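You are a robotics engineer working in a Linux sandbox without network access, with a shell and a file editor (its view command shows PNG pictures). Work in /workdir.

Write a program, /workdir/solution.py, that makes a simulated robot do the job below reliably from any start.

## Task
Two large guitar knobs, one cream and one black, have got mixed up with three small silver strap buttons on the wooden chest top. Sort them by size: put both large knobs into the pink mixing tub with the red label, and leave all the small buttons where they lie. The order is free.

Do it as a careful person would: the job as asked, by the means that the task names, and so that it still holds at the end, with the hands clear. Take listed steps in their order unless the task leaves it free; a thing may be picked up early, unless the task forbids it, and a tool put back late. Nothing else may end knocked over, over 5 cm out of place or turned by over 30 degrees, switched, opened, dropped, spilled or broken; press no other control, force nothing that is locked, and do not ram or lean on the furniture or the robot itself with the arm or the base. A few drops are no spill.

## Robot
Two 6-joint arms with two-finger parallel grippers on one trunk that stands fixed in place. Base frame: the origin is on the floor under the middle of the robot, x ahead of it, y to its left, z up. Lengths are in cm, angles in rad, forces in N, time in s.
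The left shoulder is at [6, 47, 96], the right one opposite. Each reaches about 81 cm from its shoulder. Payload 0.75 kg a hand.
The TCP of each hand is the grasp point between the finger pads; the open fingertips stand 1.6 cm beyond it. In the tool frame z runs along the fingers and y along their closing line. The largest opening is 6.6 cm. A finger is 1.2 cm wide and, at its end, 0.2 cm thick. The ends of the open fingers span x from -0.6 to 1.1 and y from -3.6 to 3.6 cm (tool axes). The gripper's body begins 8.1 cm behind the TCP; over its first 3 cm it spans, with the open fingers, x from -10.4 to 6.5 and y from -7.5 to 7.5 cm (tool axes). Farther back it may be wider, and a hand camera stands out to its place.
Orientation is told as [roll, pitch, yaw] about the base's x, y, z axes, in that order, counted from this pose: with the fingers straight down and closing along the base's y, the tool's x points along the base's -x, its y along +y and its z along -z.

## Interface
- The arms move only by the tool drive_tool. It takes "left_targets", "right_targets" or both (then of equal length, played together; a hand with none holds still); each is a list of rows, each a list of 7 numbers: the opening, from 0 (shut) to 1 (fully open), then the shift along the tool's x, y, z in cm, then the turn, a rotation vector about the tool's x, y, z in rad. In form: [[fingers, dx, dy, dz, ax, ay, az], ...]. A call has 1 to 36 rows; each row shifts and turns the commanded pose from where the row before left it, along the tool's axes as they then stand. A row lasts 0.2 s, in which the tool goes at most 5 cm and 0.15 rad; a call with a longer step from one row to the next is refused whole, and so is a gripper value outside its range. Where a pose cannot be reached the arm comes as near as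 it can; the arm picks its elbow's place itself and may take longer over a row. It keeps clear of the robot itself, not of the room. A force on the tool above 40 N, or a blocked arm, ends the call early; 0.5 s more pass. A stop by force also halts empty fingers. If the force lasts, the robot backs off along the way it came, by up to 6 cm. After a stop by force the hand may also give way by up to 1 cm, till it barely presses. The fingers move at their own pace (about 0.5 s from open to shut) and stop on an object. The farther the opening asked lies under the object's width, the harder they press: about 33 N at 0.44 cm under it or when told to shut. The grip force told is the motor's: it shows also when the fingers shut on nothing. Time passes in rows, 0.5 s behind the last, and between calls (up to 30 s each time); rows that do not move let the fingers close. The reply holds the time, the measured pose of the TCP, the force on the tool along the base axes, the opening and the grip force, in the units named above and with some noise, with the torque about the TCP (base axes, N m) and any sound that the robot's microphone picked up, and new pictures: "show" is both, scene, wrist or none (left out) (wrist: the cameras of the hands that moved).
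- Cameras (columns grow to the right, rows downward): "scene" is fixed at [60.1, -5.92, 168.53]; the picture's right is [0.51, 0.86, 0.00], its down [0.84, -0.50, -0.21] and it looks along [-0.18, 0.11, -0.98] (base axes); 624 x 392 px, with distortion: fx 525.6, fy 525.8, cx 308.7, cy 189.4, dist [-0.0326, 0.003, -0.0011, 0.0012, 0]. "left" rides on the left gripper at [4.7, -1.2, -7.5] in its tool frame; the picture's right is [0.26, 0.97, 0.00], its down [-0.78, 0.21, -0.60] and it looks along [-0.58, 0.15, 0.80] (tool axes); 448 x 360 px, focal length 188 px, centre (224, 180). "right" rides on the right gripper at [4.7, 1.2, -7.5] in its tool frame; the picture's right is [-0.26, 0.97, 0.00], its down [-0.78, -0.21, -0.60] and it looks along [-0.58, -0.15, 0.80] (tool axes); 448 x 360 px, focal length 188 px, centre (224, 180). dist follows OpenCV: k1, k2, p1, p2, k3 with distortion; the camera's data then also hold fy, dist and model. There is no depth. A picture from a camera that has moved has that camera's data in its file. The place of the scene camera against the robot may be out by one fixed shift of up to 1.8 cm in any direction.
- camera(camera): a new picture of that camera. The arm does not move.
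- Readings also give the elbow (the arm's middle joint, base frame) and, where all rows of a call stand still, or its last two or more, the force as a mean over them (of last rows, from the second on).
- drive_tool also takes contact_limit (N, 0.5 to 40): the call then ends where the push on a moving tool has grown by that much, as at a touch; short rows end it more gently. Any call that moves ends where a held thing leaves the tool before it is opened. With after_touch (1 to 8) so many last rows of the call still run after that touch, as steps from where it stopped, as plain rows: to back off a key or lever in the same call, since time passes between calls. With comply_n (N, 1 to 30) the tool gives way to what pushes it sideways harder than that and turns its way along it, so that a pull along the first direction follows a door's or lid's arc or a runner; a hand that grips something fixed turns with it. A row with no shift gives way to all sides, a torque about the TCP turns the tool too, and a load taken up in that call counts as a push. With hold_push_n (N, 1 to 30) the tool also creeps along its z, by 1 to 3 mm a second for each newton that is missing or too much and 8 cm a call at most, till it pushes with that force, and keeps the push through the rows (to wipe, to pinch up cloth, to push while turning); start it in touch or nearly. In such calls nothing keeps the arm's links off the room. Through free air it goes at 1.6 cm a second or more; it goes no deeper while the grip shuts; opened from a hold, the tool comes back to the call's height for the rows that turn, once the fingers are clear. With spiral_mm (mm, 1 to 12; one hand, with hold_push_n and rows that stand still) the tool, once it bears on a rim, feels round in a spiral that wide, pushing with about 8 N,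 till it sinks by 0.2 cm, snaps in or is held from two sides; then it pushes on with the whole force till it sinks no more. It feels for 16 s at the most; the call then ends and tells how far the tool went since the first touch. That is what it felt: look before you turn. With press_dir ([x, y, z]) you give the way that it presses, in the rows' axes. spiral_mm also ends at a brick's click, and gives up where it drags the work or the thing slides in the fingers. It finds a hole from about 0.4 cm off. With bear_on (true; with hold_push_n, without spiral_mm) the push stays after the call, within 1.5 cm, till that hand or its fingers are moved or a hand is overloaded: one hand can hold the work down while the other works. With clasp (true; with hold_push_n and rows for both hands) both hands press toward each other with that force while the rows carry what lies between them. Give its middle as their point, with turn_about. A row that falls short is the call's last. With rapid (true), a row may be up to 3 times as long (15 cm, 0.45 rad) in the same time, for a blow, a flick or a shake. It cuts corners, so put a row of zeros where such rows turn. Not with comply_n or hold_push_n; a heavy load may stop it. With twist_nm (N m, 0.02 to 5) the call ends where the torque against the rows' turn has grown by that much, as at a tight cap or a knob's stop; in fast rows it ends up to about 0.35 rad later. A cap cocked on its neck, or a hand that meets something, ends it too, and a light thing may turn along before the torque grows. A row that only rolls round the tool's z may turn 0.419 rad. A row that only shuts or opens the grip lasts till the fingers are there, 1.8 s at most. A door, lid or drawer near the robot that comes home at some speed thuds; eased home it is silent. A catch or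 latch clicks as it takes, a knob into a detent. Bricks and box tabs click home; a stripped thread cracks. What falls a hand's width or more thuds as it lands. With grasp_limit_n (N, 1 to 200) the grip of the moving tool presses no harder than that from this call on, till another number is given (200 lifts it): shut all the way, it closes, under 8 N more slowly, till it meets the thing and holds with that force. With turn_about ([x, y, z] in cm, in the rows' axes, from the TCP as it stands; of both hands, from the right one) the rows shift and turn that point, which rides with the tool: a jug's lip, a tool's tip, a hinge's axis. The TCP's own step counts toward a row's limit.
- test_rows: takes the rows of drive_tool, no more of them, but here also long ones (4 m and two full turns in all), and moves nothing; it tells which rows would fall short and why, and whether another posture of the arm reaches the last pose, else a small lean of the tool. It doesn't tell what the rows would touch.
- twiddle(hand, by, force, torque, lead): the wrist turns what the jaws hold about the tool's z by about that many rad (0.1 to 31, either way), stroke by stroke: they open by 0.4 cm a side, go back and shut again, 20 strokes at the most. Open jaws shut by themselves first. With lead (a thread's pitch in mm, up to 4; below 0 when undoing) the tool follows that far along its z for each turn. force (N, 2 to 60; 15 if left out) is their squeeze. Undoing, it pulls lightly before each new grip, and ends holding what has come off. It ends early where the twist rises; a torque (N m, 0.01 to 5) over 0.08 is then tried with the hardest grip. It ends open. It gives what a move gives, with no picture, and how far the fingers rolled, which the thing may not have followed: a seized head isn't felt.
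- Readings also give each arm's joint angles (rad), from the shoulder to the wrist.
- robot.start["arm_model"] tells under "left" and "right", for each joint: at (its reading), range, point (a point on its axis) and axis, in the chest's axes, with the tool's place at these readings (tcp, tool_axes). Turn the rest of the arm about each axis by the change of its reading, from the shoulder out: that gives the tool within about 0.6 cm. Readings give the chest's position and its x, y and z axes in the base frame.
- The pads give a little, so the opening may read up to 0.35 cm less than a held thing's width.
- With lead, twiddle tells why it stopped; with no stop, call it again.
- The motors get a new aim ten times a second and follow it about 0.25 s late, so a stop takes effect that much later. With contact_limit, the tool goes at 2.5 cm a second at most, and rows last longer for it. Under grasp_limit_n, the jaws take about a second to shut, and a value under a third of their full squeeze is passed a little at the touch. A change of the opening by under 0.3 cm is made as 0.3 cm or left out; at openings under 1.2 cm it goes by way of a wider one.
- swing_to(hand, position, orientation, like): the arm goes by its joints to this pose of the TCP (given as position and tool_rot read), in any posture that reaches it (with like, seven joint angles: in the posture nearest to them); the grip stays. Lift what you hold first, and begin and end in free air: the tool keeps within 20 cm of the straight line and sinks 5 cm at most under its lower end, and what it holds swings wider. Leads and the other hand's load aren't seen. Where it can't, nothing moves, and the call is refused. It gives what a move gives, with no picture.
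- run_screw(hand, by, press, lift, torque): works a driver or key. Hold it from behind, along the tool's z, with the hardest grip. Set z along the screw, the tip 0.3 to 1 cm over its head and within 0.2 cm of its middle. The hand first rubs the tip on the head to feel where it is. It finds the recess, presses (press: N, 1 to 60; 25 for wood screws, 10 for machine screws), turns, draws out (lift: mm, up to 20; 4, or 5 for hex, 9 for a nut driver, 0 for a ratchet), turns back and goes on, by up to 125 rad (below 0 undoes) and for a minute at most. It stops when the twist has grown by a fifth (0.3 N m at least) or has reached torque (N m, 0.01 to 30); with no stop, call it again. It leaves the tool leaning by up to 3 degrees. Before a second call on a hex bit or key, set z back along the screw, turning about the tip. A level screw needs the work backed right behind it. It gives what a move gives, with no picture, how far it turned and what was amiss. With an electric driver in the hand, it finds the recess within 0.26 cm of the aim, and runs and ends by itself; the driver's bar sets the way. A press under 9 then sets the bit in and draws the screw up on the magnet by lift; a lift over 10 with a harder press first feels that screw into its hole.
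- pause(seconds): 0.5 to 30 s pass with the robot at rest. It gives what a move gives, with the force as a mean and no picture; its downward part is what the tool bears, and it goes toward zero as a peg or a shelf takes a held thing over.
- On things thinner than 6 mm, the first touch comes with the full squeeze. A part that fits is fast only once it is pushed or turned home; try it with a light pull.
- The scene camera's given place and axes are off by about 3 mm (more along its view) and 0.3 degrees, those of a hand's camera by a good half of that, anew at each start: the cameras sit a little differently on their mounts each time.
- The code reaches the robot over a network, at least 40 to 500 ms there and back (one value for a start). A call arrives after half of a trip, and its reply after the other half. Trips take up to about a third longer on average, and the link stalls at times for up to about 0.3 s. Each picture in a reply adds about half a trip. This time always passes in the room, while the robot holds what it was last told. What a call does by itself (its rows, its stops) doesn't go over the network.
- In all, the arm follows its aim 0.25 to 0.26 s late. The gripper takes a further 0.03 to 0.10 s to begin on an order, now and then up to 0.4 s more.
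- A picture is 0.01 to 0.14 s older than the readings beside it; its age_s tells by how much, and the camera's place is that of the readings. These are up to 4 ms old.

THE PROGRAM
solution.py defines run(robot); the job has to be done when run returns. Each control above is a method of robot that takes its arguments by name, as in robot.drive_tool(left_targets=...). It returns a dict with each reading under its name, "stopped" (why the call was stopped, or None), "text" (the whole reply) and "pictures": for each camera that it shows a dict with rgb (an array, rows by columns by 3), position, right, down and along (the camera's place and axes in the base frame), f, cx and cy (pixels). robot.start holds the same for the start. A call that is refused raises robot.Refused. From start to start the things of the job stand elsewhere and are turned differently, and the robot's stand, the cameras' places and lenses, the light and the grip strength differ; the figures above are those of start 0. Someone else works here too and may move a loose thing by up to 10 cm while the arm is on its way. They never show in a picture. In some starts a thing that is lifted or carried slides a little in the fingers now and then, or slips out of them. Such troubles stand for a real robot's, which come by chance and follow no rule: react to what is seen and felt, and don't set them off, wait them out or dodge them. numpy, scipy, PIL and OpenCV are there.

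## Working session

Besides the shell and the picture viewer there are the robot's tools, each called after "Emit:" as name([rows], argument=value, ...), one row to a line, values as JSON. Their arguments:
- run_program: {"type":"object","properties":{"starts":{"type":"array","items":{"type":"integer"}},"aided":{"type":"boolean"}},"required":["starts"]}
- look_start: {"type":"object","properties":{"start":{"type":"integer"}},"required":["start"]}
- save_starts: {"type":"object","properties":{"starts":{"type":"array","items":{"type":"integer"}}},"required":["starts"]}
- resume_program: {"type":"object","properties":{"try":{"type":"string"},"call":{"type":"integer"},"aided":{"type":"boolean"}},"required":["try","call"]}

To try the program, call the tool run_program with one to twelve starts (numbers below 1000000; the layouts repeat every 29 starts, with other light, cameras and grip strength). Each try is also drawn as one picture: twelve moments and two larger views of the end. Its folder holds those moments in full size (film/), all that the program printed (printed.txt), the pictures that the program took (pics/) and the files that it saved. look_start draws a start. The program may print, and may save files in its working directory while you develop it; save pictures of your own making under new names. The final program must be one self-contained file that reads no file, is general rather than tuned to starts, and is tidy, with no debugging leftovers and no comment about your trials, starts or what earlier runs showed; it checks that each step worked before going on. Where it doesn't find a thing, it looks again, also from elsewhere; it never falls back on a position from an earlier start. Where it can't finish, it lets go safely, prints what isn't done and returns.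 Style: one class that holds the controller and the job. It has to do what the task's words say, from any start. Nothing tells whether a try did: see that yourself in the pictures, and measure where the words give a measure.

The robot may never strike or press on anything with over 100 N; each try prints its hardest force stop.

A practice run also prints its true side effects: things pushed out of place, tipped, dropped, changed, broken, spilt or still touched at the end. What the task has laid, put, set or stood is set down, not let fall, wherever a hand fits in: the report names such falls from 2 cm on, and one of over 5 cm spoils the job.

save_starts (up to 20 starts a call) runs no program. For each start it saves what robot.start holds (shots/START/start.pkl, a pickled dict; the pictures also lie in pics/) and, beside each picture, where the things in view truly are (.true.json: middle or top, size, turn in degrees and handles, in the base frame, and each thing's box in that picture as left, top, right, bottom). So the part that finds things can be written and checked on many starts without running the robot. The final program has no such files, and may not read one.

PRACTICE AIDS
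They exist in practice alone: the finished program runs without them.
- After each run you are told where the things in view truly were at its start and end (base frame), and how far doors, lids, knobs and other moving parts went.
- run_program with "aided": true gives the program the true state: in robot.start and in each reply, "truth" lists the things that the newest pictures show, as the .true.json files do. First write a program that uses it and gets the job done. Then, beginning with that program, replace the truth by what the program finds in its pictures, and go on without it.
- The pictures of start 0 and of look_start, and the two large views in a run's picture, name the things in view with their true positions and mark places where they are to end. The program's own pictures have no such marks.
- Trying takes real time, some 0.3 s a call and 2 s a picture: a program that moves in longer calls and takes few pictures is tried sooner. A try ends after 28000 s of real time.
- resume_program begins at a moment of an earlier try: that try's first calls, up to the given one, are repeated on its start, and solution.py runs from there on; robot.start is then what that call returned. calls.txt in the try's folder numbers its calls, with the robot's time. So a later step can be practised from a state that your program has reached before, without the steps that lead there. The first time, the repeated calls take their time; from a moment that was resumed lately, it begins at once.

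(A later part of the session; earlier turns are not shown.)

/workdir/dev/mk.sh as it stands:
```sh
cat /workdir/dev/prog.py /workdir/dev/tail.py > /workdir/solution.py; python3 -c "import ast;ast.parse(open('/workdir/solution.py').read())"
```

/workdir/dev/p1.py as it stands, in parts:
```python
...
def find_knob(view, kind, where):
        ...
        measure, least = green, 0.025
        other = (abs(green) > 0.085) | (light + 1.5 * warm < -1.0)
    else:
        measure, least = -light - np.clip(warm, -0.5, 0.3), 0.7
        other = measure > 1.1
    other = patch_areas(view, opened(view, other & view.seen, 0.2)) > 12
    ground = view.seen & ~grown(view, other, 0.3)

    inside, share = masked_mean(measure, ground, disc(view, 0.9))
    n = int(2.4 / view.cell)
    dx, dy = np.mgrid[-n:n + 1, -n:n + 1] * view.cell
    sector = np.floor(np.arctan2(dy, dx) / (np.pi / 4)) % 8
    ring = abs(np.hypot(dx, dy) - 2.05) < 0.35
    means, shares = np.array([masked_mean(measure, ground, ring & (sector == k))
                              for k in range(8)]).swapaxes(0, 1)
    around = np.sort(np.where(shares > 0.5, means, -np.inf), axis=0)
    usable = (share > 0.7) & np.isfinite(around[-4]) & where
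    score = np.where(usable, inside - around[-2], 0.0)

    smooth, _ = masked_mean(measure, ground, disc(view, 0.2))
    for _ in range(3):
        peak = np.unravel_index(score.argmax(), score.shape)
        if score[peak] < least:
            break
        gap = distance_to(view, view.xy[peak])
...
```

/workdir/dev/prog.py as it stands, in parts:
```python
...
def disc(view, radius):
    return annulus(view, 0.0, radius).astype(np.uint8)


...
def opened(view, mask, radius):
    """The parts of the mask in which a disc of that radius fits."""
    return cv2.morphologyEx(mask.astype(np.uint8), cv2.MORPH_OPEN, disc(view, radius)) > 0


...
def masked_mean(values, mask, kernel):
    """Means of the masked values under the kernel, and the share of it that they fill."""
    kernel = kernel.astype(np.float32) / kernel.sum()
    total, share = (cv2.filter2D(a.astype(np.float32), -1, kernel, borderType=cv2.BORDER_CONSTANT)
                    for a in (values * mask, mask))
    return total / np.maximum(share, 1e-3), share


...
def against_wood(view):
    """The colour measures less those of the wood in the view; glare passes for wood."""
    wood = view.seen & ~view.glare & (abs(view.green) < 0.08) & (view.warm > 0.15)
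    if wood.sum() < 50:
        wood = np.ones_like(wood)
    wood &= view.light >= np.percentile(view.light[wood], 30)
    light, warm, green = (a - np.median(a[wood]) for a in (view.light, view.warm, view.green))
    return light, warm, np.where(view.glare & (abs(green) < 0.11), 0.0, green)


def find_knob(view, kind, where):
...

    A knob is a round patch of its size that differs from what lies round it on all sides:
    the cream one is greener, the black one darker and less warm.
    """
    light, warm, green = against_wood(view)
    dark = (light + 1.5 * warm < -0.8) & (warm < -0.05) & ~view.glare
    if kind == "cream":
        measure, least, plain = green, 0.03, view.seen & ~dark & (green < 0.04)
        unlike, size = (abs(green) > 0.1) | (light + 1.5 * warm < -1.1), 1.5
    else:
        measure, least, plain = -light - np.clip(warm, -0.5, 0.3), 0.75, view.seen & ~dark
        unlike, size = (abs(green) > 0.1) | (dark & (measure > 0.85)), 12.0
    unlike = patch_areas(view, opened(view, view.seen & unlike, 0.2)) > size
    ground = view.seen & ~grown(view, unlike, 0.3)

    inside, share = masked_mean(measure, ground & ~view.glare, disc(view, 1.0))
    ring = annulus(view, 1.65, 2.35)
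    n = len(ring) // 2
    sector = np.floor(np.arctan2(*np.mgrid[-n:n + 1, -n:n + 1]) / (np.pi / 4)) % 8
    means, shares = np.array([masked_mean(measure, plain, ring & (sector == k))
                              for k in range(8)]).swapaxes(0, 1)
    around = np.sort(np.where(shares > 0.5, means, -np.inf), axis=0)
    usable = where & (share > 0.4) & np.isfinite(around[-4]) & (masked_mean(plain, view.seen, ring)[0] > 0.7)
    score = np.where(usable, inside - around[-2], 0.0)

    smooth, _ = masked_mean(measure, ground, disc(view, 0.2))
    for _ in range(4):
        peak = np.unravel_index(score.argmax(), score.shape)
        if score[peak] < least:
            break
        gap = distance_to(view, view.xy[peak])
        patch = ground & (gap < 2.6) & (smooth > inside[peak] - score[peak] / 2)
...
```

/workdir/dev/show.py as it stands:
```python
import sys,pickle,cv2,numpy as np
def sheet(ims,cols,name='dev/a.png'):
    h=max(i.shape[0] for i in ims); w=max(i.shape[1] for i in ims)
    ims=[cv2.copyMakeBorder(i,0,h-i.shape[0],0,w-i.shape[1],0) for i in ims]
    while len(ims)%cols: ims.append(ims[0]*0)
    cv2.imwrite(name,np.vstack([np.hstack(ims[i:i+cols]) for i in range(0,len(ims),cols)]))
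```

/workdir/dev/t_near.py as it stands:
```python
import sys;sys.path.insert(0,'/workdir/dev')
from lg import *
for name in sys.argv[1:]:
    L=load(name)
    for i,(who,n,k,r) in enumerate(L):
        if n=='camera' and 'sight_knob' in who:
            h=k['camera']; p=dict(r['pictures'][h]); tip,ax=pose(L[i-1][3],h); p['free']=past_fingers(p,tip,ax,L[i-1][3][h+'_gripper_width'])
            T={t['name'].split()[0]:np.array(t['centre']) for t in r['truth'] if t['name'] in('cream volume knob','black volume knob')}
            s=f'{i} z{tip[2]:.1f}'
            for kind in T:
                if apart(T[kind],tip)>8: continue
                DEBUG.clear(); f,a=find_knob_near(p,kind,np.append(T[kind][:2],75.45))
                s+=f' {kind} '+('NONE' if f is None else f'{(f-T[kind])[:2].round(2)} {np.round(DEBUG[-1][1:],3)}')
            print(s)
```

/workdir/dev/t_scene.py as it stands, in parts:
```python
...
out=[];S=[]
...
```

View /workdir/dev/a.png

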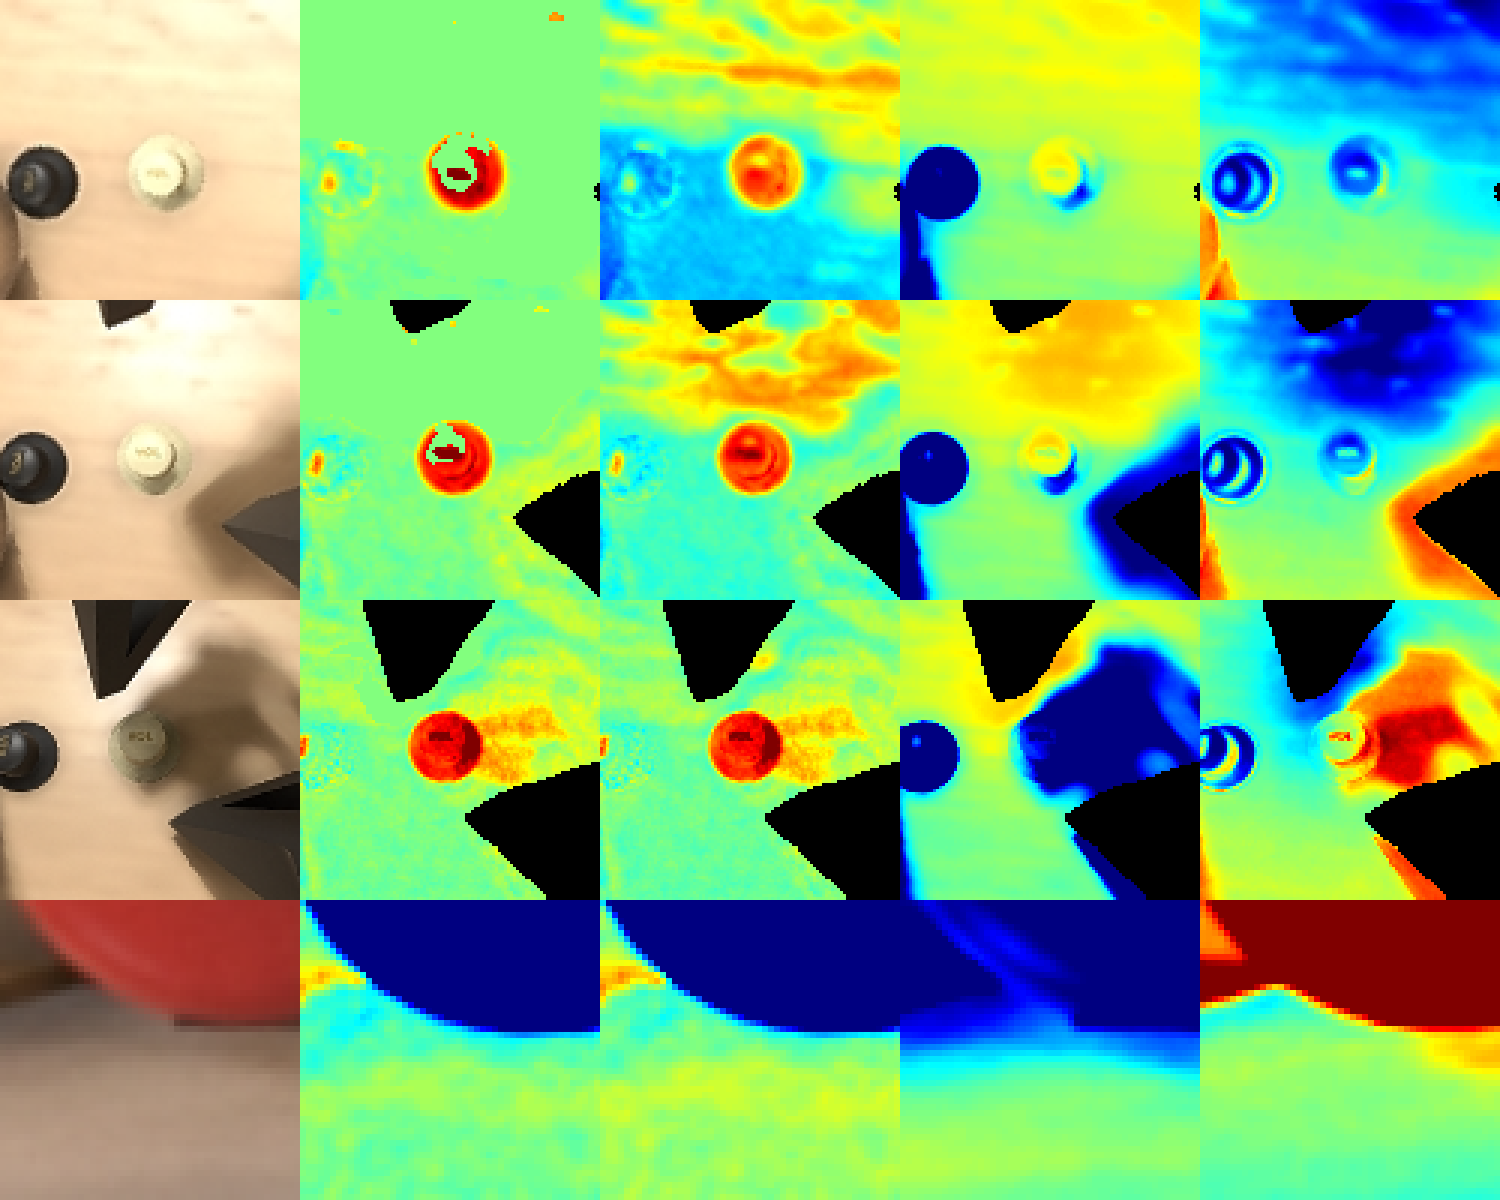

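```bash
cd /workdir; python3 - <<'E'
s=open('dev/prog.py').read()
s=s.replace('''"""The colour measures less those of the wood in the view; glare passes for wood."""''','''"""The colour measures less those of the wood in the view, with the tint of glare taken out."""''')
s=s.replace('''    return light, warm, np.where(view.glare & (abs(green) < 0.11), 0.0, green)
''','''    sheen = opened(view, view.glare & (abs(green) < 0.115), 0.9)
    return light, warm, green - sheen * masked_mean(green, sheen, disc(view, 2.5))[0]
''')
s=s.replace("unlike, size = (abs(green) > 0.1) | (light + 1.5 * warm < -1.1), 1.5","unlike, size = (abs(green) > 0.115) | (light + 1.5 * warm < -1.2), 1.5")
s=s.replace("masked_mean(measure, ground & ~view.glare, disc(view, 1.0))","masked_mean(measure, ground, disc(view, 0.9))")
s=s.replace("(share > 0.4) & np.isfinite","(share > 0.7) & np.isfinite")
s=s.replace("inside - around[-2], 0.0)","inside - np.maximum(around[-2], 0.0), 0.0)")
open('dev/prog.py','w').write(s)
E
python3 dev/t_scene.py dev/prog.py; python3 dev/t_near.py 007_start0 | grep cream; sh dev/mk.sh
```

```text
10 0.43  cream [-0.  -0.9] black [-0.1 -0.7] tub [ 0.14 -0.4 ] FALSE black [ 76.7 -20.6  75.4] [3.8   0.757]
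26 0.44  cream [-0.8 -0.5] black [-0.9 -0.5] tub [0.11 0.05] FALSE black [ 64.4 -11.7  75.4] [6.04  0.936]
28 0.45  cream [1.  0.9] black [1.  0.9] tub [-0.17 -0.11] FALSE cream [31.2 41.3 75.4] [4.88 0.03]
37 0.34  cream [ 0.  -1.3] black [ 0.1 -1.2] tub [ 0.12 -0.22] FALSE cream [27.6  1.2 75.4] [5.6   0.032]
40 [[4.32  0.04  4.12  1.13 ]
 [5.1   0.054 4.76  1.269]
 [5.56  0.066 5.24  1.441]]
6 z91.2 cream [-0.22  0.52] [4.94  0.056]
10 z82.6 cream [-0.28  0.47] [4.95  0.056]
101 z90.8 cream [0.71 0.47] [4.85  0.074]
105 z82.3 cream [0.23 0.11] [4.45  0.064] black [-0.08  0.19] [4.43  1.183]
108 z77.9 cream [ 0.02 -0.04] [4.61 0.06] black [-0.27 -0.01] [4.63  1.193]
113 z75.8 cream [-0.17 -0.09] [3.92 0.05] black [-0.48 -0.12] [4.58  1.166]
127 z90.7 cream [-0.34  0.48] [4.75  0.062]
131 z82.6 cream [-0.34  0.35] [4.86  0.062]
134 z77.8 cream [-0.31  0.3 ] [5.02  0.063]
138 z75.3 cream [-0.27  0.27] [4.81  0.069]
```

Emit:
resume_program(try="runs/007_start0", call=159, aided=true)

```text
start 0: the program ran to its end; ended at 570 s after 211 calls; force stops 0; side effects: none; picture: runs/008_start0/film.png
truly, at the start (base frame, cm): cream volume knob middle [46.2, -0.1, 75.7], turned 93.0 degrees; stained mixing tub middle [57.0, -5.0, 80.8], turned -10.0 degrees; black volume knob middle [56.6, 16.5, 75.7], turned -70.0 degrees; chrome strap button middle [40.7, 17.7, 75.6], turned -30.0 degrees; chrome strap button middle [64.0, 5.9, 75.6], turned 164.0 degrees; chrome strap button middle [41.8, -0.3, 75.6], turned 158.0 degrees; tack cloth middle [47.0, 37.1, 75.2], its own corners [[34.5, 45.4, 75.1], [38.8, 24.2, 75.1], [59.7, 29.1, 75.3], [55.3, 49.6, 75.1]], 95% lying open; yellow sanding sponge middle [42.0, -15.0, 76.3]; red wiping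 rag middle [75.0, 28.5, 116.3], its own corners [[73.6, 38.5, 106.4], [74.0, 19.3, 106.6], [75.9, 19.4, 106.8], [75.5, 38.2, 107.1]], 8% lying open; shop radio volume knob middle [70.1, 9.8, 80.6], turned to 0.0 degrees (shut 0.0, open 270.0); top template chest drawer middle [49.4, 12.0, 64.7], slid to 0.0 (shut 0.0, open 39.3); shop radio tuning knob middle [70.1, 5.1, 80.6], turned to 0.0 degrees (shut 0.0, open 270.0)
truly, at the end (base frame, cm): cream volume knob middle [58.0, -4.5, 76.1], turned 160.0 degrees; stained mixing tub middle [57.1, -5.4, 80.8], turned -10.0 degrees; black volume knob middle [57.5, -4.9, 77.6], turned -65.0 degrees; chrome strap button middle [40.7, 17.7, 75.6], turned -30.0 degrees; chrome strap button middle [64.0, 5.9, 75.6], turned 164.0 degrees; chrome strap button middle [41.8, -0.3, 75.6], turned 158.0 degrees; tack cloth middle [47.0, 37.1, 75.2], its own corners [[34.5, 45.4, 75.1], [38.8, 24.2, 75.1], [59.7, 29.1, 75.3], [55.3, 49.6, 75.1]], 95% lying open; yellow sanding sponge middle [42.0, -15.0, 76.3]; red wiping rag middle [75.0, 28.5, 116.3], its own corners [[73.6, 38.5, 106.4], [74.0, 19.3, 106.6], [75.9, 19.4, 106.8], [75.5, 38.2, 107.1]], 8% lying open
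truly, parts that move: shop radio volume knob turns from 0 (shut) to 270 (open) degrees: 0 at the start, 0 to 0 on the way, 0 at the end; top template chest drawer slides from 0 (shut) to 393 (open) mm: 0 at the start, 0 to 0 on the way, 0 at the end; shop radio tuning knob turns from 0 (shut) to 270 (open) degrees: 0 at the start, 0 to 0 on the way, 0 at the end; second template chest drawer slides from 0 (shut) to 393 (open) mm: 0 at the start, 0 to 0 on the way, 0 at the end; third template chest drawer slides from 0 (shut) to 393 (open) mm: 0 at the start, 0 to 0 on the way, 0 at the end
  in tub {'cream'}
  in tub {'cream'}
  found {'black': array([55.1280617 ,  1.82923988, 75.45      ])}
left black False [37.  0.] 1.4
  touch z75.04 along -0.14 across 0.33
  w 2.17
stopped in row 5 (left hand): the held thing left the tool; the commanded pose is now the measured one
  in tub {'cream'}
  in tub {'cream'}
  found {'black': array([55.20363957,  2.52833448, 75.45      ])}
left black False [34.  0.] 0.7
  touch z75.57 along 0.15 across 0.18
  w 0.0
the knob isn't in the left hand
left black False [34.  0.] 0.6
  touch z75.11 along -0.16 across 0.37
  w 2.3
stopped in row 6 (left hand): the held thing left the tool; the commanded pose is now the measured one
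left black False [37.  0.] 0.8
  touch z75.26 along -0.02 across 0.13
  w 2.15
stopped in row 5 (left hand): the held thing left the tool; the commanded pose is now the measured one
  in tub {'cream'}
  in tub {'cream'}
  found {'black': array([55.63129979,  3.56868139, 75.45      ])}
left black False [34.  0.] 0.6
  touch z75.23 along -0.17 across 0.45
  w 2.3
stopped in row 5 (left hand): the held thing left the tool; the commanded pose is now the measured one
left black False [30.  0.] 0.3
  touch z75.11 along -0.27 across 0.39
  w 2.36
right black True [24.  0.] 0.1
  touch z75.27 along -0.17 across 0.24
  w 2.41
  tub [56.82 -5.03 86.5 ]
  tub [56.82 -5.09 86.61]
  tub [56.81 -5.13 86.66]
  in tub {'cream'}
  in tub set()
  in tub {'cream'}
  in tub set()
  found {'black': array([76.01230161, 13.50073254, 75.45      ])}
neither hand has a way to bring a knob to the tub
{'cream'}
```

```bash
cd /workdir; ls; ls dev runs; wc dev/prog.py; cat dev/prog.py
```

```text
dev
pics
runs
shots
solution.py
start0
dev:
a.png
base.py
cstat.py
geo.py
gmap.py
kin.py
lg.py
m0.png
m1.png
m2.png
mk.sh
ml.png
mont.py
mr.png
p1.py
pics.py
prog.py
show.py
t_clip.py
t_crop.py
t_dbg.py
t_hand.py
t_near.py
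t_plan.py
t_scene.py
t_stat.py
tab.py
tab2.py
tail.py

runs:
003_start0
004_start0
005_start0
006_start20
006_start6
007_start0
008_start0
  916  5563 44408 dev/prog.py
"""Put the two large guitar knobs into the pink tub and leave the strap buttons alone.

The scene camera maps the chest top; each hand then homes in with its own camera, since
the arm's readings are too rough for so small a thing. A knob that the hand at the tub
can't reach is first set down between the arms by the other hand.
Lengths are in cm, angles in rad. A hand's "tip" is the point between its fingertips,
and its "axes" are the tool's x, y and z as the columns of a matrix.
"""
from types import SimpleNamespace

import cv2
import numpy as np
from scipy import ndimage
from scipy.spatial.transform import Rotation

HANDS = ("left", "right")
KNOBS = ("cream", "black")
UP = np.array([0.0, 0.0, 1.0])

# The things of the job.
TOP = 75.0
TOP_MIDDLE, TOP_HALF = (52.0, 5.0), (30.0, 45.0)   # the stretch in front of the robot that is mapped
KNOB_RADIUS, KNOB_MIDDLE = 1.3, 0.45               # the latter is the height of its outline's centre
TUB_HEIGHT, TUB_MOUTH, TUB_FOOT = 11.5, 4.8, 3.6
RIM = TOP + TUB_HEIGHT
LOW_HEIGHT, PAD_HEIGHT, TALL_HEIGHT = 1.5, 3.0, 20.0

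# The arm.
SHOULDER = {"left": np.array([6.0, 47.0, 96.0]), "right": np.array([6.0, -47.0, 96.0])}
UPPER_ARM, FOREARM, WRIST_TO_TIP = 30.6, 30.0, 21.6
WRIST_AXES = np.array([[0.0, 0.0, 1.0], [0.0, 1.0, 0.0], [-1.0, 0.0, 0.0]])
LONGEST_REACH = 59.0   # shoulder to wrist; a straighter elbow makes the force reading useless
LIFT_LAG = 3.0         # how far the soft joints trail an upward move

# The hand, in tool axes.
FINGERS_DOWN = np.diag([-1.0, 1.0, -1.0])
TIP_BEYOND_TCP = 1.6
FULL_OPENING = 6.6
# Sections of a finger: z from the tip, half width, inner and outer face from the pad.
FINGER = np.array([[0.0, 0.55, 0.0, 0.2], [-1.6, 0.95, 0.15, 0.8], [-3.6, 1.55, 0.35, 1.8],
                   [-5.6, 2.3, 0.55, 2.6], [-7.3, 2.9, 0.7, 2.8], [-9.0, 2.0, 0.7, 2.8]])
# Boxes of the hand's body, from the tip: rail, hand camera, camera block, wrist.
BODY = [((-1.8, 1.8), (-7.7, 7.7), (-12.3, -8.9)), ((4.2, 6.3), (-2.3, 2.3), (-10.7, -8.6)),
        ((-10.6, -6.2), (-2.3, 2.3), (-15.0, -10.4)), ((-3.5, 3.5), (-3.0, 3.0), (-23.0, -12.3))]

LEANS, TILTS = np.radians(np.arange(-48, 39, 2.5)), np.radians([-10, -5, 0, 5, 10])
APPROACH_OPENING = 4.5
RELEASE_OPENING = 3.0
GRIP_FORCE = 8.0       # the knob is a cone, and a hard squeeze drives it out of the fingers
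TOUCH_FORCE = 8.0
PRESS_DEPTH = 1.8      # an aim this far under the top keeps the fingers from riding up the knob
CRUISE = RIM + 3.5
ROUNDS = 12


# ---------------------------------------------------------------- seeing

def project(picture, points):
    """Pixel places of points in the base frame."""
    offset = np.asarray(points, float) - picture["position"]
    depth = np.maximum(offset @ picture["along"], 0.05)
    x, y = offset @ picture["right"] / depth, offset @ picture["down"] / depth
    if picture.get("dist") is not None:
        k1, k2, p1, p2, k3 = picture["dist"]
        r2 = np.minimum(x * x + y * y, 1.0)
        gain = 1 + r2 * (k1 + r2 * (k2 + r2 * k3))
        x, y = (x * gain + 2 * p1 * x * y + p2 * (r2 + 2 * x * x),
                y * gain + 2 * p2 * x * y + p1 * (r2 + 2 * y * y))
    return np.stack([picture["cx"] + picture["f"] * x,
                     picture["cy"] + picture.get("fy", picture["f"]) * y], -1)


def apart(a, b):
    """The level distance between two places."""
    return np.linalg.norm(a[:2] - b[:2])


def at_height(eye, point, height):
    """Where the line of sight through the point meets that height."""
    return eye + (point - eye) * (height - eye[2]) / (point[2] - eye[2])


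def past_fingers(picture, tip, axes, opening):
    """The mask of the pixels of a hand's picture that its fingers leave free."""
    free = np.ones(picture["rgb"].shape[:2], np.uint8)
    for finger in finger_sections(opening):
        pixels = np.clip(project(picture, tip + finger @ axes.T), -2000, 2000).astype(np.int32)
        for near, far in zip(pixels, pixels[1:]):
            cv2.fillConvexPoly(free, cv2.convexHull(np.r_[near, far]), 0)
    return cv2.erode(free, np.ones((7, 7), np.uint8))


def top_view(picture, centre, half, cell, height):
    """The picture as a map of a level plane, in colour measures that shadows hardly change.

    light: log brightness; warm: red against blue; green: green against both, which is
    about zero for wood, a little above for the cream knob and far below for the tub.
    Where there is glare, the red is cut off and the colour can't be trusted.
    """
    half = np.broadcast_to(half, 2)
    lines = [centre[i] + np.arange(-half[i], half[i], cell) for i in (0, 1)]
    xy = np.stack(np.meshgrid(*lines, indexing="ij"), -1)
    pixels = project(picture, np.dstack([xy, np.full(xy.shape[:2], height)])).astype(np.float32)
    rgb = cv2.GaussianBlur(np.asarray(picture["rgb"], np.float32), (0, 0), 0.7)
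    free = picture.get("free", np.ones(rgb.shape[:2], np.uint8))
    red, green, blue = np.moveaxis(np.log(6 + cv2.remap(
        rgb, pixels, None, cv2.INTER_LINEAR, borderMode=cv2.BORDER_REPLICATE)), -1, 0)
    return SimpleNamespace(
        xy=xy, cell=cell, height=height, eye=np.asarray(picture["position"], float),
        seen=cv2.remap(free, pixels, None, cv2.INTER_NEAREST) > 0, glare=red > np.log(6 + 251),
        light=(red + green + blue) / 3, warm=red - blue, green=green - 0.56 * red - 0.44 * blue)


def annulus(view, inner, outer):
    """A ring-shaped kernel on the view's grid."""
    n = int(round(outer / view.cell))
    radii = np.hypot(*np.mgrid[-n:n + 1, -n:n + 1])
    return (radii >= inner / view.cell) & (radii <= n + 0.3)


def disc(view, radius):
    return annulus(view, 0.0, radius).astype(np.uint8)


def grown(view, mask, radius):
    return cv2.dilate(mask.astype(np.uint8), disc(view, radius)) > 0


def opened(view, mask, radius):
    """The parts of the mask in which a disc of that radius fits."""
    return cv2.morphologyEx(mask.astype(np.uint8), cv2.MORPH_OPEN, disc(view, radius)) > 0


def patch_areas(view, mask):
    """For each cell, the area of the connected patch of the mask that it belongs to."""
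    labels, _ = ndimage.label(mask)
    return np.bincount(labels.ravel())[labels] * view.cell ** 2 * mask


def distance_to(view, point):
    return np.linalg.norm(view.xy - point[:2], axis=-1)


def masked_mean(values, mask, kernel):
    """Means of the masked values under the kernel, and the share of it that they fill."""
    kernel = kernel.astype(np.float32) / kernel.sum()
    total, share = (cv2.filter2D(a.astype(np.float32), -1, kernel, borderType=cv2.BORDER_CONSTANT)
                    for a in (values * mask, mask))
    return total / np.maximum(share, 1e-3), share


def hulls(mask):
    """The mask with each of its patches filled out to its convex hull."""
    filled = np.zeros(mask.shape, np.uint8)
    for outline in cv2.findContours(mask.astype(np.uint8), cv2.RETR_EXTERNAL, cv2.CHAIN_APPROX_SIMPLE)[0]:
        cv2.fillConvexPoly(filled, cv2.convexHull(outline), 1)
    return filled > 0


def against_wood(view):
    """The colour measures less those of the wood in the view, with the tint of glare taken out."""
    wood = view.seen & ~view.glare & (abs(view.green) < 0.08) & (view.warm > 0.15)
    if wood.sum() < 50:
        wood = np.ones_like(wood)
    wood &= view.light >= np.percentile(view.light[wood], 30)
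    light, warm, green = (a - np.median(a[wood]) for a in (view.light, view.warm, view.green))
    sheen = opened(view, view.glare & (abs(green) < 0.115), 0.9)
    return light, warm, green - sheen * masked_mean(green, sheen, disc(view, 2.5))[0]


def find_knob(view, kind, where):
    """The knob's place, if it lies where the mask allows, else None.

    A knob is a round patch of its size that differs from what lies round it on all sides:
    the cream one is greener, the black one darker and less warm.
    """
    light, warm, green = against_wood(view)
    dark = (light + 1.5 * warm < -0.8) & (warm < -0.05) & ~view.glare
    if kind == "cream":
        measure, least, plain = green, 0.03, view.seen & ~dark & (green < 0.04)
        unlike, size = (abs(green) > 0.115) | (light + 1.5 * warm < -1.2), 1.5
    else:
        measure, least, plain = -light - np.clip(warm, -0.5, 0.3), 0.75, view.seen & ~dark
        unlike, size = (abs(green) > 0.1) | (dark & (measure > 0.85)), 12.0
    unlike = patch_areas(view, opened(view, view.seen & unlike, 0.2)) > size
    ground = view.seen & ~grown(view, unlike, 0.3)

    inside, share = masked_mean(measure, ground, disc(view, 0.9))
    ring = annulus(view, 1.65, 2.35)
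    n = len(ring) // 2
    sector = np.floor(np.arctan2(*np.mgrid[-n:n + 1, -n:n + 1]) / (np.pi / 4)) % 8
    means, shares = np.array([masked_mean(measure, plain, ring & (sector == k))
                              for k in range(8)]).swapaxes(0, 1)
    around = np.sort(np.where(shares > 0.5, means, -np.inf), axis=0)
    usable = where & (share > 0.7) & np.isfinite(around[-4]) & (masked_mean(plain, view.seen, ring)[0] > 0.7)
    score = np.where(usable, inside - np.maximum(around[-2], 0.0), 0.0)

    smooth, _ = masked_mean(measure, ground, disc(view, 0.2))
    for _ in range(4):
        peak = np.unravel_index(score.argmax(), score.shape)
        if score[peak] < least:
            break
        gap = distance_to(view, view.xy[peak])
        patch = ground & (gap < 2.6) & (smooth > inside[peak] - score[peak] / 2)
        areas = patch_areas(view, opened(view, ndimage.binary_fill_holes(patch), 0.2))
        cells = view.xy[hulls(areas == areas.max())]
        if 2.8 < len(cells) * view.cell ** 2 < 8.0 and np.linalg.norm(cells - cells.mean(0), axis=1).max() < 1.9:
            DEBUG.append((kind, len(cells) * view.cell ** 2, score[peak]))
            return np.append(cells.mean(0), view.height)
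        score[gap < 2.0] = 0.0
    return None


def find_knob_near(picture, kind, place):
    """The knob's place in a hand's picture and how far aside from the given place it shows.

    The picture is laid out square to the line of sight, so that the knob keeps its size.
    """
    eye = np.asarray(picture["position"], float)
    turn = Rotation.align_vectors([UP], [eye - place])[0]
    square = dict(picture, position=place + turn.apply(eye - place),
                  **{name: turn.apply(picture[name]) for name in ("right", "down", "along")})
    view = top_view(square, place, 7.5, 0.1, place[2])
    found = find_knob(view, kind, distance_to(view, place) < 5.0)
    if found is None:
        return None, np.inf
    return at_height(eye, place + turn.inv().apply(found - place), place[2]), apart(found, place)


def pink_cells(view):
    return view.seen & (view.green < -0.13) & (view.green + 0.56 * view.warm < 0.08) & (view.warm < 0.9)


def find_tub(view):
    """The middle of the tub's mouth and its seeming radius, from the circle round its pink inside."""
    pink = ndimage.binary_fill_holes(opened(view, pink_cells(view), 0.3))
    pink = patch_areas(view, pink) > 6
    edge = pink & ~ndimage.binary_erosion(pink, border_value=1) & ~grown(view, ~view.seen, 0.2)
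    points = view.xy[edge]
    if len(points) * view.cell < 8:
        return None

    everywhere = np.ones_like(edge)
    ring = annulus(view, TUB_MOUTH - 0.5, TUB_MOUTH + 0.5)
    votes, _ = masked_mean(masked_mean(edge, everywhere, disc(view, 0.3))[0], everywhere, ring)
    filled, _ = masked_mean(pink, view.seen, disc(view, TUB_MOUTH - 0.6))
    centre = view.xy[np.unravel_index((votes * filled).argmax(), votes.shape)]
    radius = TUB_MOUTH
    for band in (1.0, 0.6, 0.4, 0.25, 0.25):
        arc = points[abs(np.linalg.norm(points - centre, axis=1) - radius) < band]
        if len(arc) * view.cell < 8:
            return None
        fit = np.linalg.lstsq(np.c_[2 * arc, np.ones(len(arc))], (arc ** 2).sum(1), rcond=None)[0]
        centre, radius = fit[:2], np.sqrt(fit[2] + fit[:2] @ fit[:2])
    bearings = np.unique(np.floor(np.degrees(np.arctan2(*(arc - centre).T)) / 10))
    within = view.seen & (distance_to(view, centre) < radius - 0.4)
    if abs(radius / TUB_MOUTH - 1) > 0.2 or len(bearings) < 14 or pink[within].mean() < 0.7:
        return None
    # The circle's size tells how far off the mouth really is.
    return view.eye + (np.append(centre, view.height) - view.eye) * TUB_MOUTH / radius


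def tub_in_scene(picture):
    """The middle of the tub's mouth as the scene camera sees it, else None."""
    view = top_view(picture, TOP_MIDDLE, TOP_HALF, 0.2, RIM)
    mouth = find_tub(view)
    return None if mouth is None else at_height(view.eye, mouth, RIM)


def knobs_in_tub(picture, mouth):
    """Which knobs show inside the tub's mouth: patches that aren't pink, light or dark."""
    view = top_view(picture, mouth, 12.0, 0.1, mouth[2] - TUB_HEIGHT + 1.0)
    scale = (view.eye[2] - view.height) / (view.eye[2] - mouth[2])
    within = distance_to(view, at_height(view.eye, mouth, view.height)) < (TUB_MOUTH - 0.6) * scale
    within &= view.seen & (distance_to(view, mouth) < TUB_FOOT + 1.0)
    pink = within & pink_cells(view)
    if not pink.any():
        return set()
    other = within & (ndimage.gaussian_filter(view.green, 1.0) > 0.45 * np.median(view.green[pink]))
    darker = view.light < np.percentile(view.light[pink], 25) - 0.1
    return {kind for kind, patch in (("cream", other & ~darker), ("black", other & darker))
            if patch_areas(view, opened(view, patch, 0.4)).max() > 1.5}


def tub_radius(z):
    return np.interp(z, [TOP, RIM], [TUB_FOOT, TUB_MOUTH])


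def map_top(picture):
    """The tub, the knobs and what a hand has to keep clear of, from the scene camera."""
    view = top_view(picture, TOP_MIDDLE, TOP_HALF, 0.2, TOP + KNOB_MIDDLE)
    light, warm, green = against_wood(view)
    dark = (light + 1.5 * warm < -0.9) | ((warm < -0.2) & (light < -0.25))
    foreign = view.seen & (dark | (abs(green) > 0.085))
    # Things have sharp outlines; the sheen on the wood and most shadows are soft.
    sharp = sum(ndimage.gaussian_gradient_magnitude(a, 1.0) for a in (light, warm)) > 0.075
    areas = patch_areas(view, opened(view, view.seen & ~foreign & ~sharp, 0.6))
    bare = areas == areas.max()
    top = hulls(bare)
    amid_wood = masked_mean(areas > 10, view.seen, annulus(view, 2.2, 3.2))[0] > 0.35

    tub = tub_in_scene(picture)
    if tub is not None:
        for z in np.linspace(TOP, RIM, 7):
            middle = at_height(view.eye, np.append(tub[:2], z), view.height)
            scale = (view.eye[2] - view.height) / (view.eye[2] - z)
            beside = distance_to(view, middle) > (tub_radius(z) + 0.8) * scale
            top, foreign = top & beside, foreign & beside
< truncated lines 356-661 >
...    """Lower the hand until it feels the top, and leave it resting there with a light push."""
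        for _ in range(3):
            self.move(hand, np.append(self.tip(hand)[:2], TOP - 4.0), step=0.4, contact_limit=TOUCH_FORCE)
            touched = self.tip(hand)
            self.move(hand, touched - PRESS_DEPTH * UP, step=0.8)
            if touched[2] - self.tip(hand)[2] < 0.6 * PRESS_DEPTH and self.tip(hand)[2] < TOP + 2.5:
                return
        raise RuntimeError(f"the {hand} hand doesn't come to rest on the top")

    def set_fingers(self, hand, opening):
        self.opening[hand] = opening
        self.drive(hand, np.zeros((2, 6)), grasp_limit_n=GRIP_FORCE)

    def park(self, hand):
        """Take the hand out of the scene camera's way."""
        tip = np.array([37.0, 0.9 * SHOULDER[hand][1], 103.0])
        if np.linalg.norm(self.tip(hand) - tip) < 5.0:
            return
        self.lift(hand, CRUISE)
        line = outward(hand, tip)
        leaning = Rotation.from_euler("ZY", [np.arctan2(line[1], line[0]), -0.5]).as_matrix() @ FINGERS_DOWN
        angles = arm_angles(hand, tip, leaning)[1]
        angles[-1] = np.clip(self.roll(hand), -2.7, 2.7)
        self.reach(hand, tip, axes_from(angles), within=3.0, step=4.0)

    # Picking up and setting down.

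    def expected(self, hand, kind):
        """Where that hand will find the knob: where it saw it before, unless the map has changed."""
        mapped = self.top.knobs[kind]
        before, seen = self.sightings.get((hand, kind), (mapped, mapped))
        return seen if apart(before, mapped) < 0.7 else mapped

    def sight_knob(self, hand, kind, place, within, needed=True):
        """The knob's place by the hand's camera; it has to be about where it was taken to be."""
        seen, aside = find_knob_near(self.look(hand), kind, place)
        if seen is None and not needed:
            return place
        if seen is None:
            self.sightings.pop((hand, kind), None)
            self.hidden.pop(kind, None)
            raise RuntimeError(f"the {hand} hand doesn't see the {kind} knob")
        self.sightings[hand, kind] = self.top.knobs[kind], np.append(seen[:2], TOP + KNOB_MIDDLE)
        if aside > within:
            raise RuntimeError(f"the {kind} knob isn't where it was")
        return seen

    def check_tub(self):
        """Make sure that the tub hasn't been moved into the hand's way."""
        tub = tub_in_scene(self.picture("scene"))
        if tub is not None and apart(tub, self.top.tub) > 1.5:
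            raise RuntimeError("the tub isn't where it was")

    def pick(self, hand, kind, axes):
        """Home in on the knob, feel for the top, and take the knob low down by its skirt."""
        place = self.expected(hand, kind)
        self.opening[hand] = APPROACH_OPENING
        self.reach(hand, drawn_back(place + 2.0 * UP, axes, CRUISE - TOP - 1.5), axes, within=1.0)
        place = self.sight_knob(hand, kind, place, 3.0, needed=False)
        self.check_tub()
        self.reach(hand, drawn_back(place + 2.0 * UP, axes, 5.0), axes)
        place = self.sight_knob(hand, kind, place, 2.5)
        if arm_angles(hand, place, self.pose(hand)[1])[0] > LONGEST_REACH + 0.5:
            raise RuntimeError(f"the {kind} knob lies farther off than the map shows")
        self.reach(hand, drawn_back(place + 2.0 * UP, axes, 0.7), within=0.5, step=1.5)
        place = self.sight_knob(hand, kind, place, 1.5)

        for _ in range(3):
            self.reach(hand, np.append(place[:2], min(self.tip(hand)[2], TOP + 2.5)), within=0.25)
            self.touch_down(hand)
            tip, axes = self.pose(hand)
            # Now that the fingers rest on the top, the knob's height in the picture is known.
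            table = tip[2] - FINGER[0, 1] * abs(axes[2, 0]) - APPROACH_OPENING / 2 * abs(axes[2, 1])
            place = self.sight_knob(hand, kind, np.append(place[:2], table + KNOB_MIDDLE), 1.5)
            along, across = ((place - tip) * [1, 1, 0]) @ axes[:, :2]
            print(f'  touch z{tip[2]:.2f} along {along:.2f} across {across:.2f}')
            if abs(along) < 0.3 and abs(across) < 0.6:
                break
            self.lift(hand, tip[2] + 2.2)
        else:
            raise RuntimeError(f"the {hand} hand doesn't get its fingers round the {kind} knob")

        self.taken = SimpleNamespace(kind=kind, tip=tip, axes=axes)
        self.set_fingers(hand, 0.0)
        print(f'  w {self.width(hand)}')
        self.check_hold(hand)
        self.hidden.pop(kind, None)
        self.lift(hand, TOP + 4.0, step=1.5)
        self.check_hold(hand)

    def carry(self, hand, poses):
        """Take the knob through the poses, by way of a greater height if something is in the way."""
        tips, axes = path_through(hand, [self.pose(hand), *poses], 1.5)
        if clearance(obstacles(self.top, self.taken.kind), tips[1:], axes[1:], RELEASE_OPENING).min() < 1.5:
            self.lift(hand, CRUISE)
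            poses = [(drawn_back(tip, axes, max(CRUISE - tip[2], 0.0)), axes) for tip, axes in poses]
        self.follow(hand, poses, step=3.5)
        self.check_hold(hand)

    def set_down(self, hand):
        """Stand the held knob on a bare place that both hands reach, or else where it was."""
        _, lean, tilt = Rotation.from_matrix(self.taken.axes @ FINGERS_DOWN).as_euler("ZYX")
        room, other = obstacles(self.top, self.taken.kind), HANDS[hand == "left"]
        options = [(np.inf, np.append(self.taken.tip[:2], TOP), self.taken.axes)]
        for rank, spot in enumerate(free_spots(self.top, self.taken.kind)):
            plan = plan_landing(room, hand, spot, self.roll(hand), lean + np.radians([-3, 0, 3]), [tilt])
            retake = plan and plan_landing(room, other, spot, self.roll(other))
            if plan:
                options.append((plan.cost + 0.3 * rank + (retake.cost if retake else 50.0), spot, plan.axes))
            if retake and retake.cost < 0.5:
                break
        _, spot, axes = min(options, key=lambda option: option[0])
        self.carry(hand, [(drawn_back(spot + 2.5 * UP, axes, 2.0), axes)])
        self.reach(hand, spot + 2.5 * UP, within=1.0, step=2.0)
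        self.touch_down(hand)
        self.set_fingers(hand, APPROACH_OPENING)
        self.lift(hand, TOP + 4.0, step=1.5)

    # The tub.

    def sight_tub(self, hand, mouth):
        return find_tub(top_view(self.look(hand), mouth, 18.0, 0.15, mouth[2]))

    def regain_tub(self, hand, mouth):
        """Look for a tub that is gone from under the hand, drawing the hand back if need be."""
        for _ in range(2):
            seen = tub_in_scene(self.picture("scene"))
            if seen is not None:
                return seen
            self.reach(hand, self.tip(hand) - 8.0 * outward(hand, mouth), within=1.5)
            seen = self.sight_tub(hand, mouth)
            if seen is not None:
                return seen
        raise RuntimeError("the tub isn't to be seen")

    def enter_tub(self, hand, plan, mouth):
        """Go down into the mouth for as long as each look finds the tub where the last one did.

        Gives whether the hand is inside, and where the tub was last seen, if it was.
        """
        stops = [np.append(plan.inside[:2], 1.5), plan.inside, None]
        for stop, within in zip(stops, (3.0, 1.2, 0.9)):
            seen = self.sight_tub(hand, mouth)
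            print('  tub', None if seen is None else seen.round(2))
            self.check_hold(hand)
            if seen is None or apart(seen, mouth) > within:
                return False, seen
            mouth = seen
            if stop is not None:
                self.reach(hand, mouth + stop, within=0.35, step=1.5)
        return True, mouth

    def put_in_tub(self, hand, plan):
        """Lower the knob into the tub's mouth as far as the fingers go, and let go of it there."""
        mouth = self.top.tub
        # Over the near side of the rim: a knob that slips out there can be picked up again.
        side = (self.tip(hand) - mouth) * [1, 1, 0] / apart(self.tip(hand), mouth) - outward(hand, mouth)
        before = mouth + plan.above + 10.0 * side / max(np.linalg.norm(side), 0.1)
        self.carry(hand, [(before, plan.axes), (mouth + plan.above + 0.5 * UP, plan.axes)])
        for _ in range(4):
            inside, seen = self.enter_tub(hand, plan, mouth)
            if inside:
                self.set_fingers(hand, self.width(hand) + 0.7)
                self.lift(hand, CRUISE)
                self.inspect_tub(hand, plan, seen, {self.taken.kind})
                return
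            self.lift(hand, CRUISE)
            mouth = self.regain_tub(hand, mouth) if seen is None else seen
            self.top.tub = np.append(mouth[:2], RIM)
            plan = plan_drop(obstacles(self.top, self.taken.kind), hand, self.roll(hand))
            if plan is None:
                raise RuntimeError(f"the tub is out of the {hand} hand's reach")
            self.reach(hand, self.top.tub + plan.above + 0.5 * UP, plan.axes, within=1.0)
        raise RuntimeError("the tub doesn't stay in its place")

    def inspect_tub(self, hand, plan, mouth, kinds):
        """Look into the tub for those knobs, a second time from a little aside."""
        self.opening[hand] = FULL_OPENING
        for aside in (0.0, 2.5):
            self.reach(hand, mouth + plan.above + UP + aside * np.cross(UP, outward(hand, mouth)),
                       plan.axes, within=1.5)
            picture = self.look(hand)
            seen = find_tub(top_view(picture, mouth, 18.0, 0.15, mouth[2]))
            if seen is not None:
                print('  in tub', knobs_in_tub(picture, seen))
                self.stowed |= knobs_in_tub(picture, seen) & kinds
            if kinds <= self.stowed:
                return

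    # Looking for things.

    def views(self, around):
        """Pictures from the hands, first of that place and then of the top round about it."""
        for offsets in ([(0, 0)], [(0, 14), (0, -14), (-15, 0), (-5, 30), (-12, -25)]):
            for hand in HANDS:
                self.opening[hand] = FULL_OPENING
                for offset in offsets:
                    target = np.append(np.add(around[:2], offset), TOP)
                    pose = plan_view(hand, target, self.roll(hand))
                    if pose is not None:
                        self.reach(hand, *pose, within=2.0, step=4.0)
                        yield target, self.look(hand)
                self.park(hand)

    def search_tub(self):
        for target, picture in self.views(TOP_MIDDLE):
            mouth = find_tub(top_view(picture, target, 30.0, 0.2, RIM))
            if mouth is not None:
                return np.append(mouth[:2], RIM)
        raise RuntimeError("the tub isn't to be seen")

    def search_knobs(self, kinds):
        """Look for knobs that the scene camera doesn't see: in the tub, behind it and farther off."""
        drops = self.drops()
        if drops:
            hand = min(drops, key=lambda hand: drops[hand].cost)
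            self.inspect_tub(hand, drops[hand], self.top.tub, kinds)
            self.park(hand)
        if kinds <= self.stowed:
            return
        for target, picture in self.views(self.top.tub):
            tub = find_tub(top_view(picture, self.top.tub, 12.0, 0.15, RIM))
            shift = np.zeros(3) if tub is None else (self.top.tub - tub) * [1, 1, 0]
            view = top_view(picture, target, 20.0, 0.15, TOP + KNOB_MIDDLE)
            for kind in kinds - self.stowed:
                place = find_knob(view, kind, distance_to(view, self.top.tub - shift) > TUB_FOOT)
                if place is not None:
                    away = (place + shift - self.top.tub) * [1, 1, 0]
                    stretch = max((TUB_FOOT + KNOB_RADIUS) / np.linalg.norm(away) - 1, 0.0)
                    self.hidden[kind] = place + shift + stretch * away
                    print('  found', self.hidden)
                    return
        raise RuntimeError(f"no camera sees the {' or the '.join(sorted(kinds - self.stowed))} knob")

    # The whole job.

    def survey(self):
        """Map the top with both hands out of the way."""
        for hand in HANDS:
            self.park(hand)
        self.top = map_top(self.picture("scene"))
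        self.top.knobs = {kind: place for kind, place in {**self.hidden, **self.top.knobs}.items()
                          if kind not in self.stowed}
        if self.top.tub is None:
            self.top.tub = self.search_tub()
            for hand in HANDS:
                self.park(hand)

    def drops(self):
        """The hands that reach into the tub, with their plans for it."""
        plans = {hand: plan_drop(obstacles(self.top), hand, self.roll(hand)) for hand in HANDS}
        return {hand: plan for hand, plan in plans.items() if plan is not None}

    def move_knob(self):
        """Take the easiest knob to the tub, or to where the other hand can take it on."""
        drops, options = self.drops(), []
        for kind in self.top.knobs:
            for hand in HANDS:
                place = self.expected(hand, kind)
                room = obstacles(self.top, kind, (place - self.top.knobs[kind])[:2])
                plan = plan_landing(room, hand, place, self.roll(hand))
                for filler, drop in drops.items() if plan else ():
                    cost = plan.cost + drop.cost + 2.0 * (filler != hand) + 0.7 * self.attempts.get((hand, kind), 0)
                    options.append((cost, hand, kind, plan, filler))
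        if not options:
            raise RuntimeError("neither hand has a way to bring a knob to the tub")
        _, hand, kind, plan, filler = min(options, key=lambda option: option[0])
        self.attempts[hand, kind] = self.attempts.get((hand, kind), 0) + 1
        print(hand, kind, filler == hand, np.degrees([plan.lean, plan.tilt]).round(), round(plan.cost, 1))
        if filler == hand:
            drop = plan_drop(obstacles(self.top, kind), hand, arm_angles(hand, self.top.knobs[kind], plan.axes)[1][-1])
            self.pick(hand, kind, plan.axes)
            self.put_in_tub(hand, drop)
        else:
            self.pick(hand, kind, plan.axes)
            self.set_down(hand)

    def let_go(self):
        """Set down whatever is still held."""
        for hand in HANDS:
            if self.holds(hand):
                self.set_down(hand)

    def sort(self):
        for _ in range(ROUNDS):
            try:
                self.let_go()
                self.survey()
                missing = set(KNOBS) - self.stowed
                if not missing:
                    break
                if self.top.knobs:
                    self.move_knob()
                else:
                    self.search_knobs(missing)
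            except (RuntimeError, self.robot.Refused) as trouble:
                print(trouble)
        print(self.stowed)


def run(robot):
    KnobSorter(robot).sort()
DEBUG=[]
```

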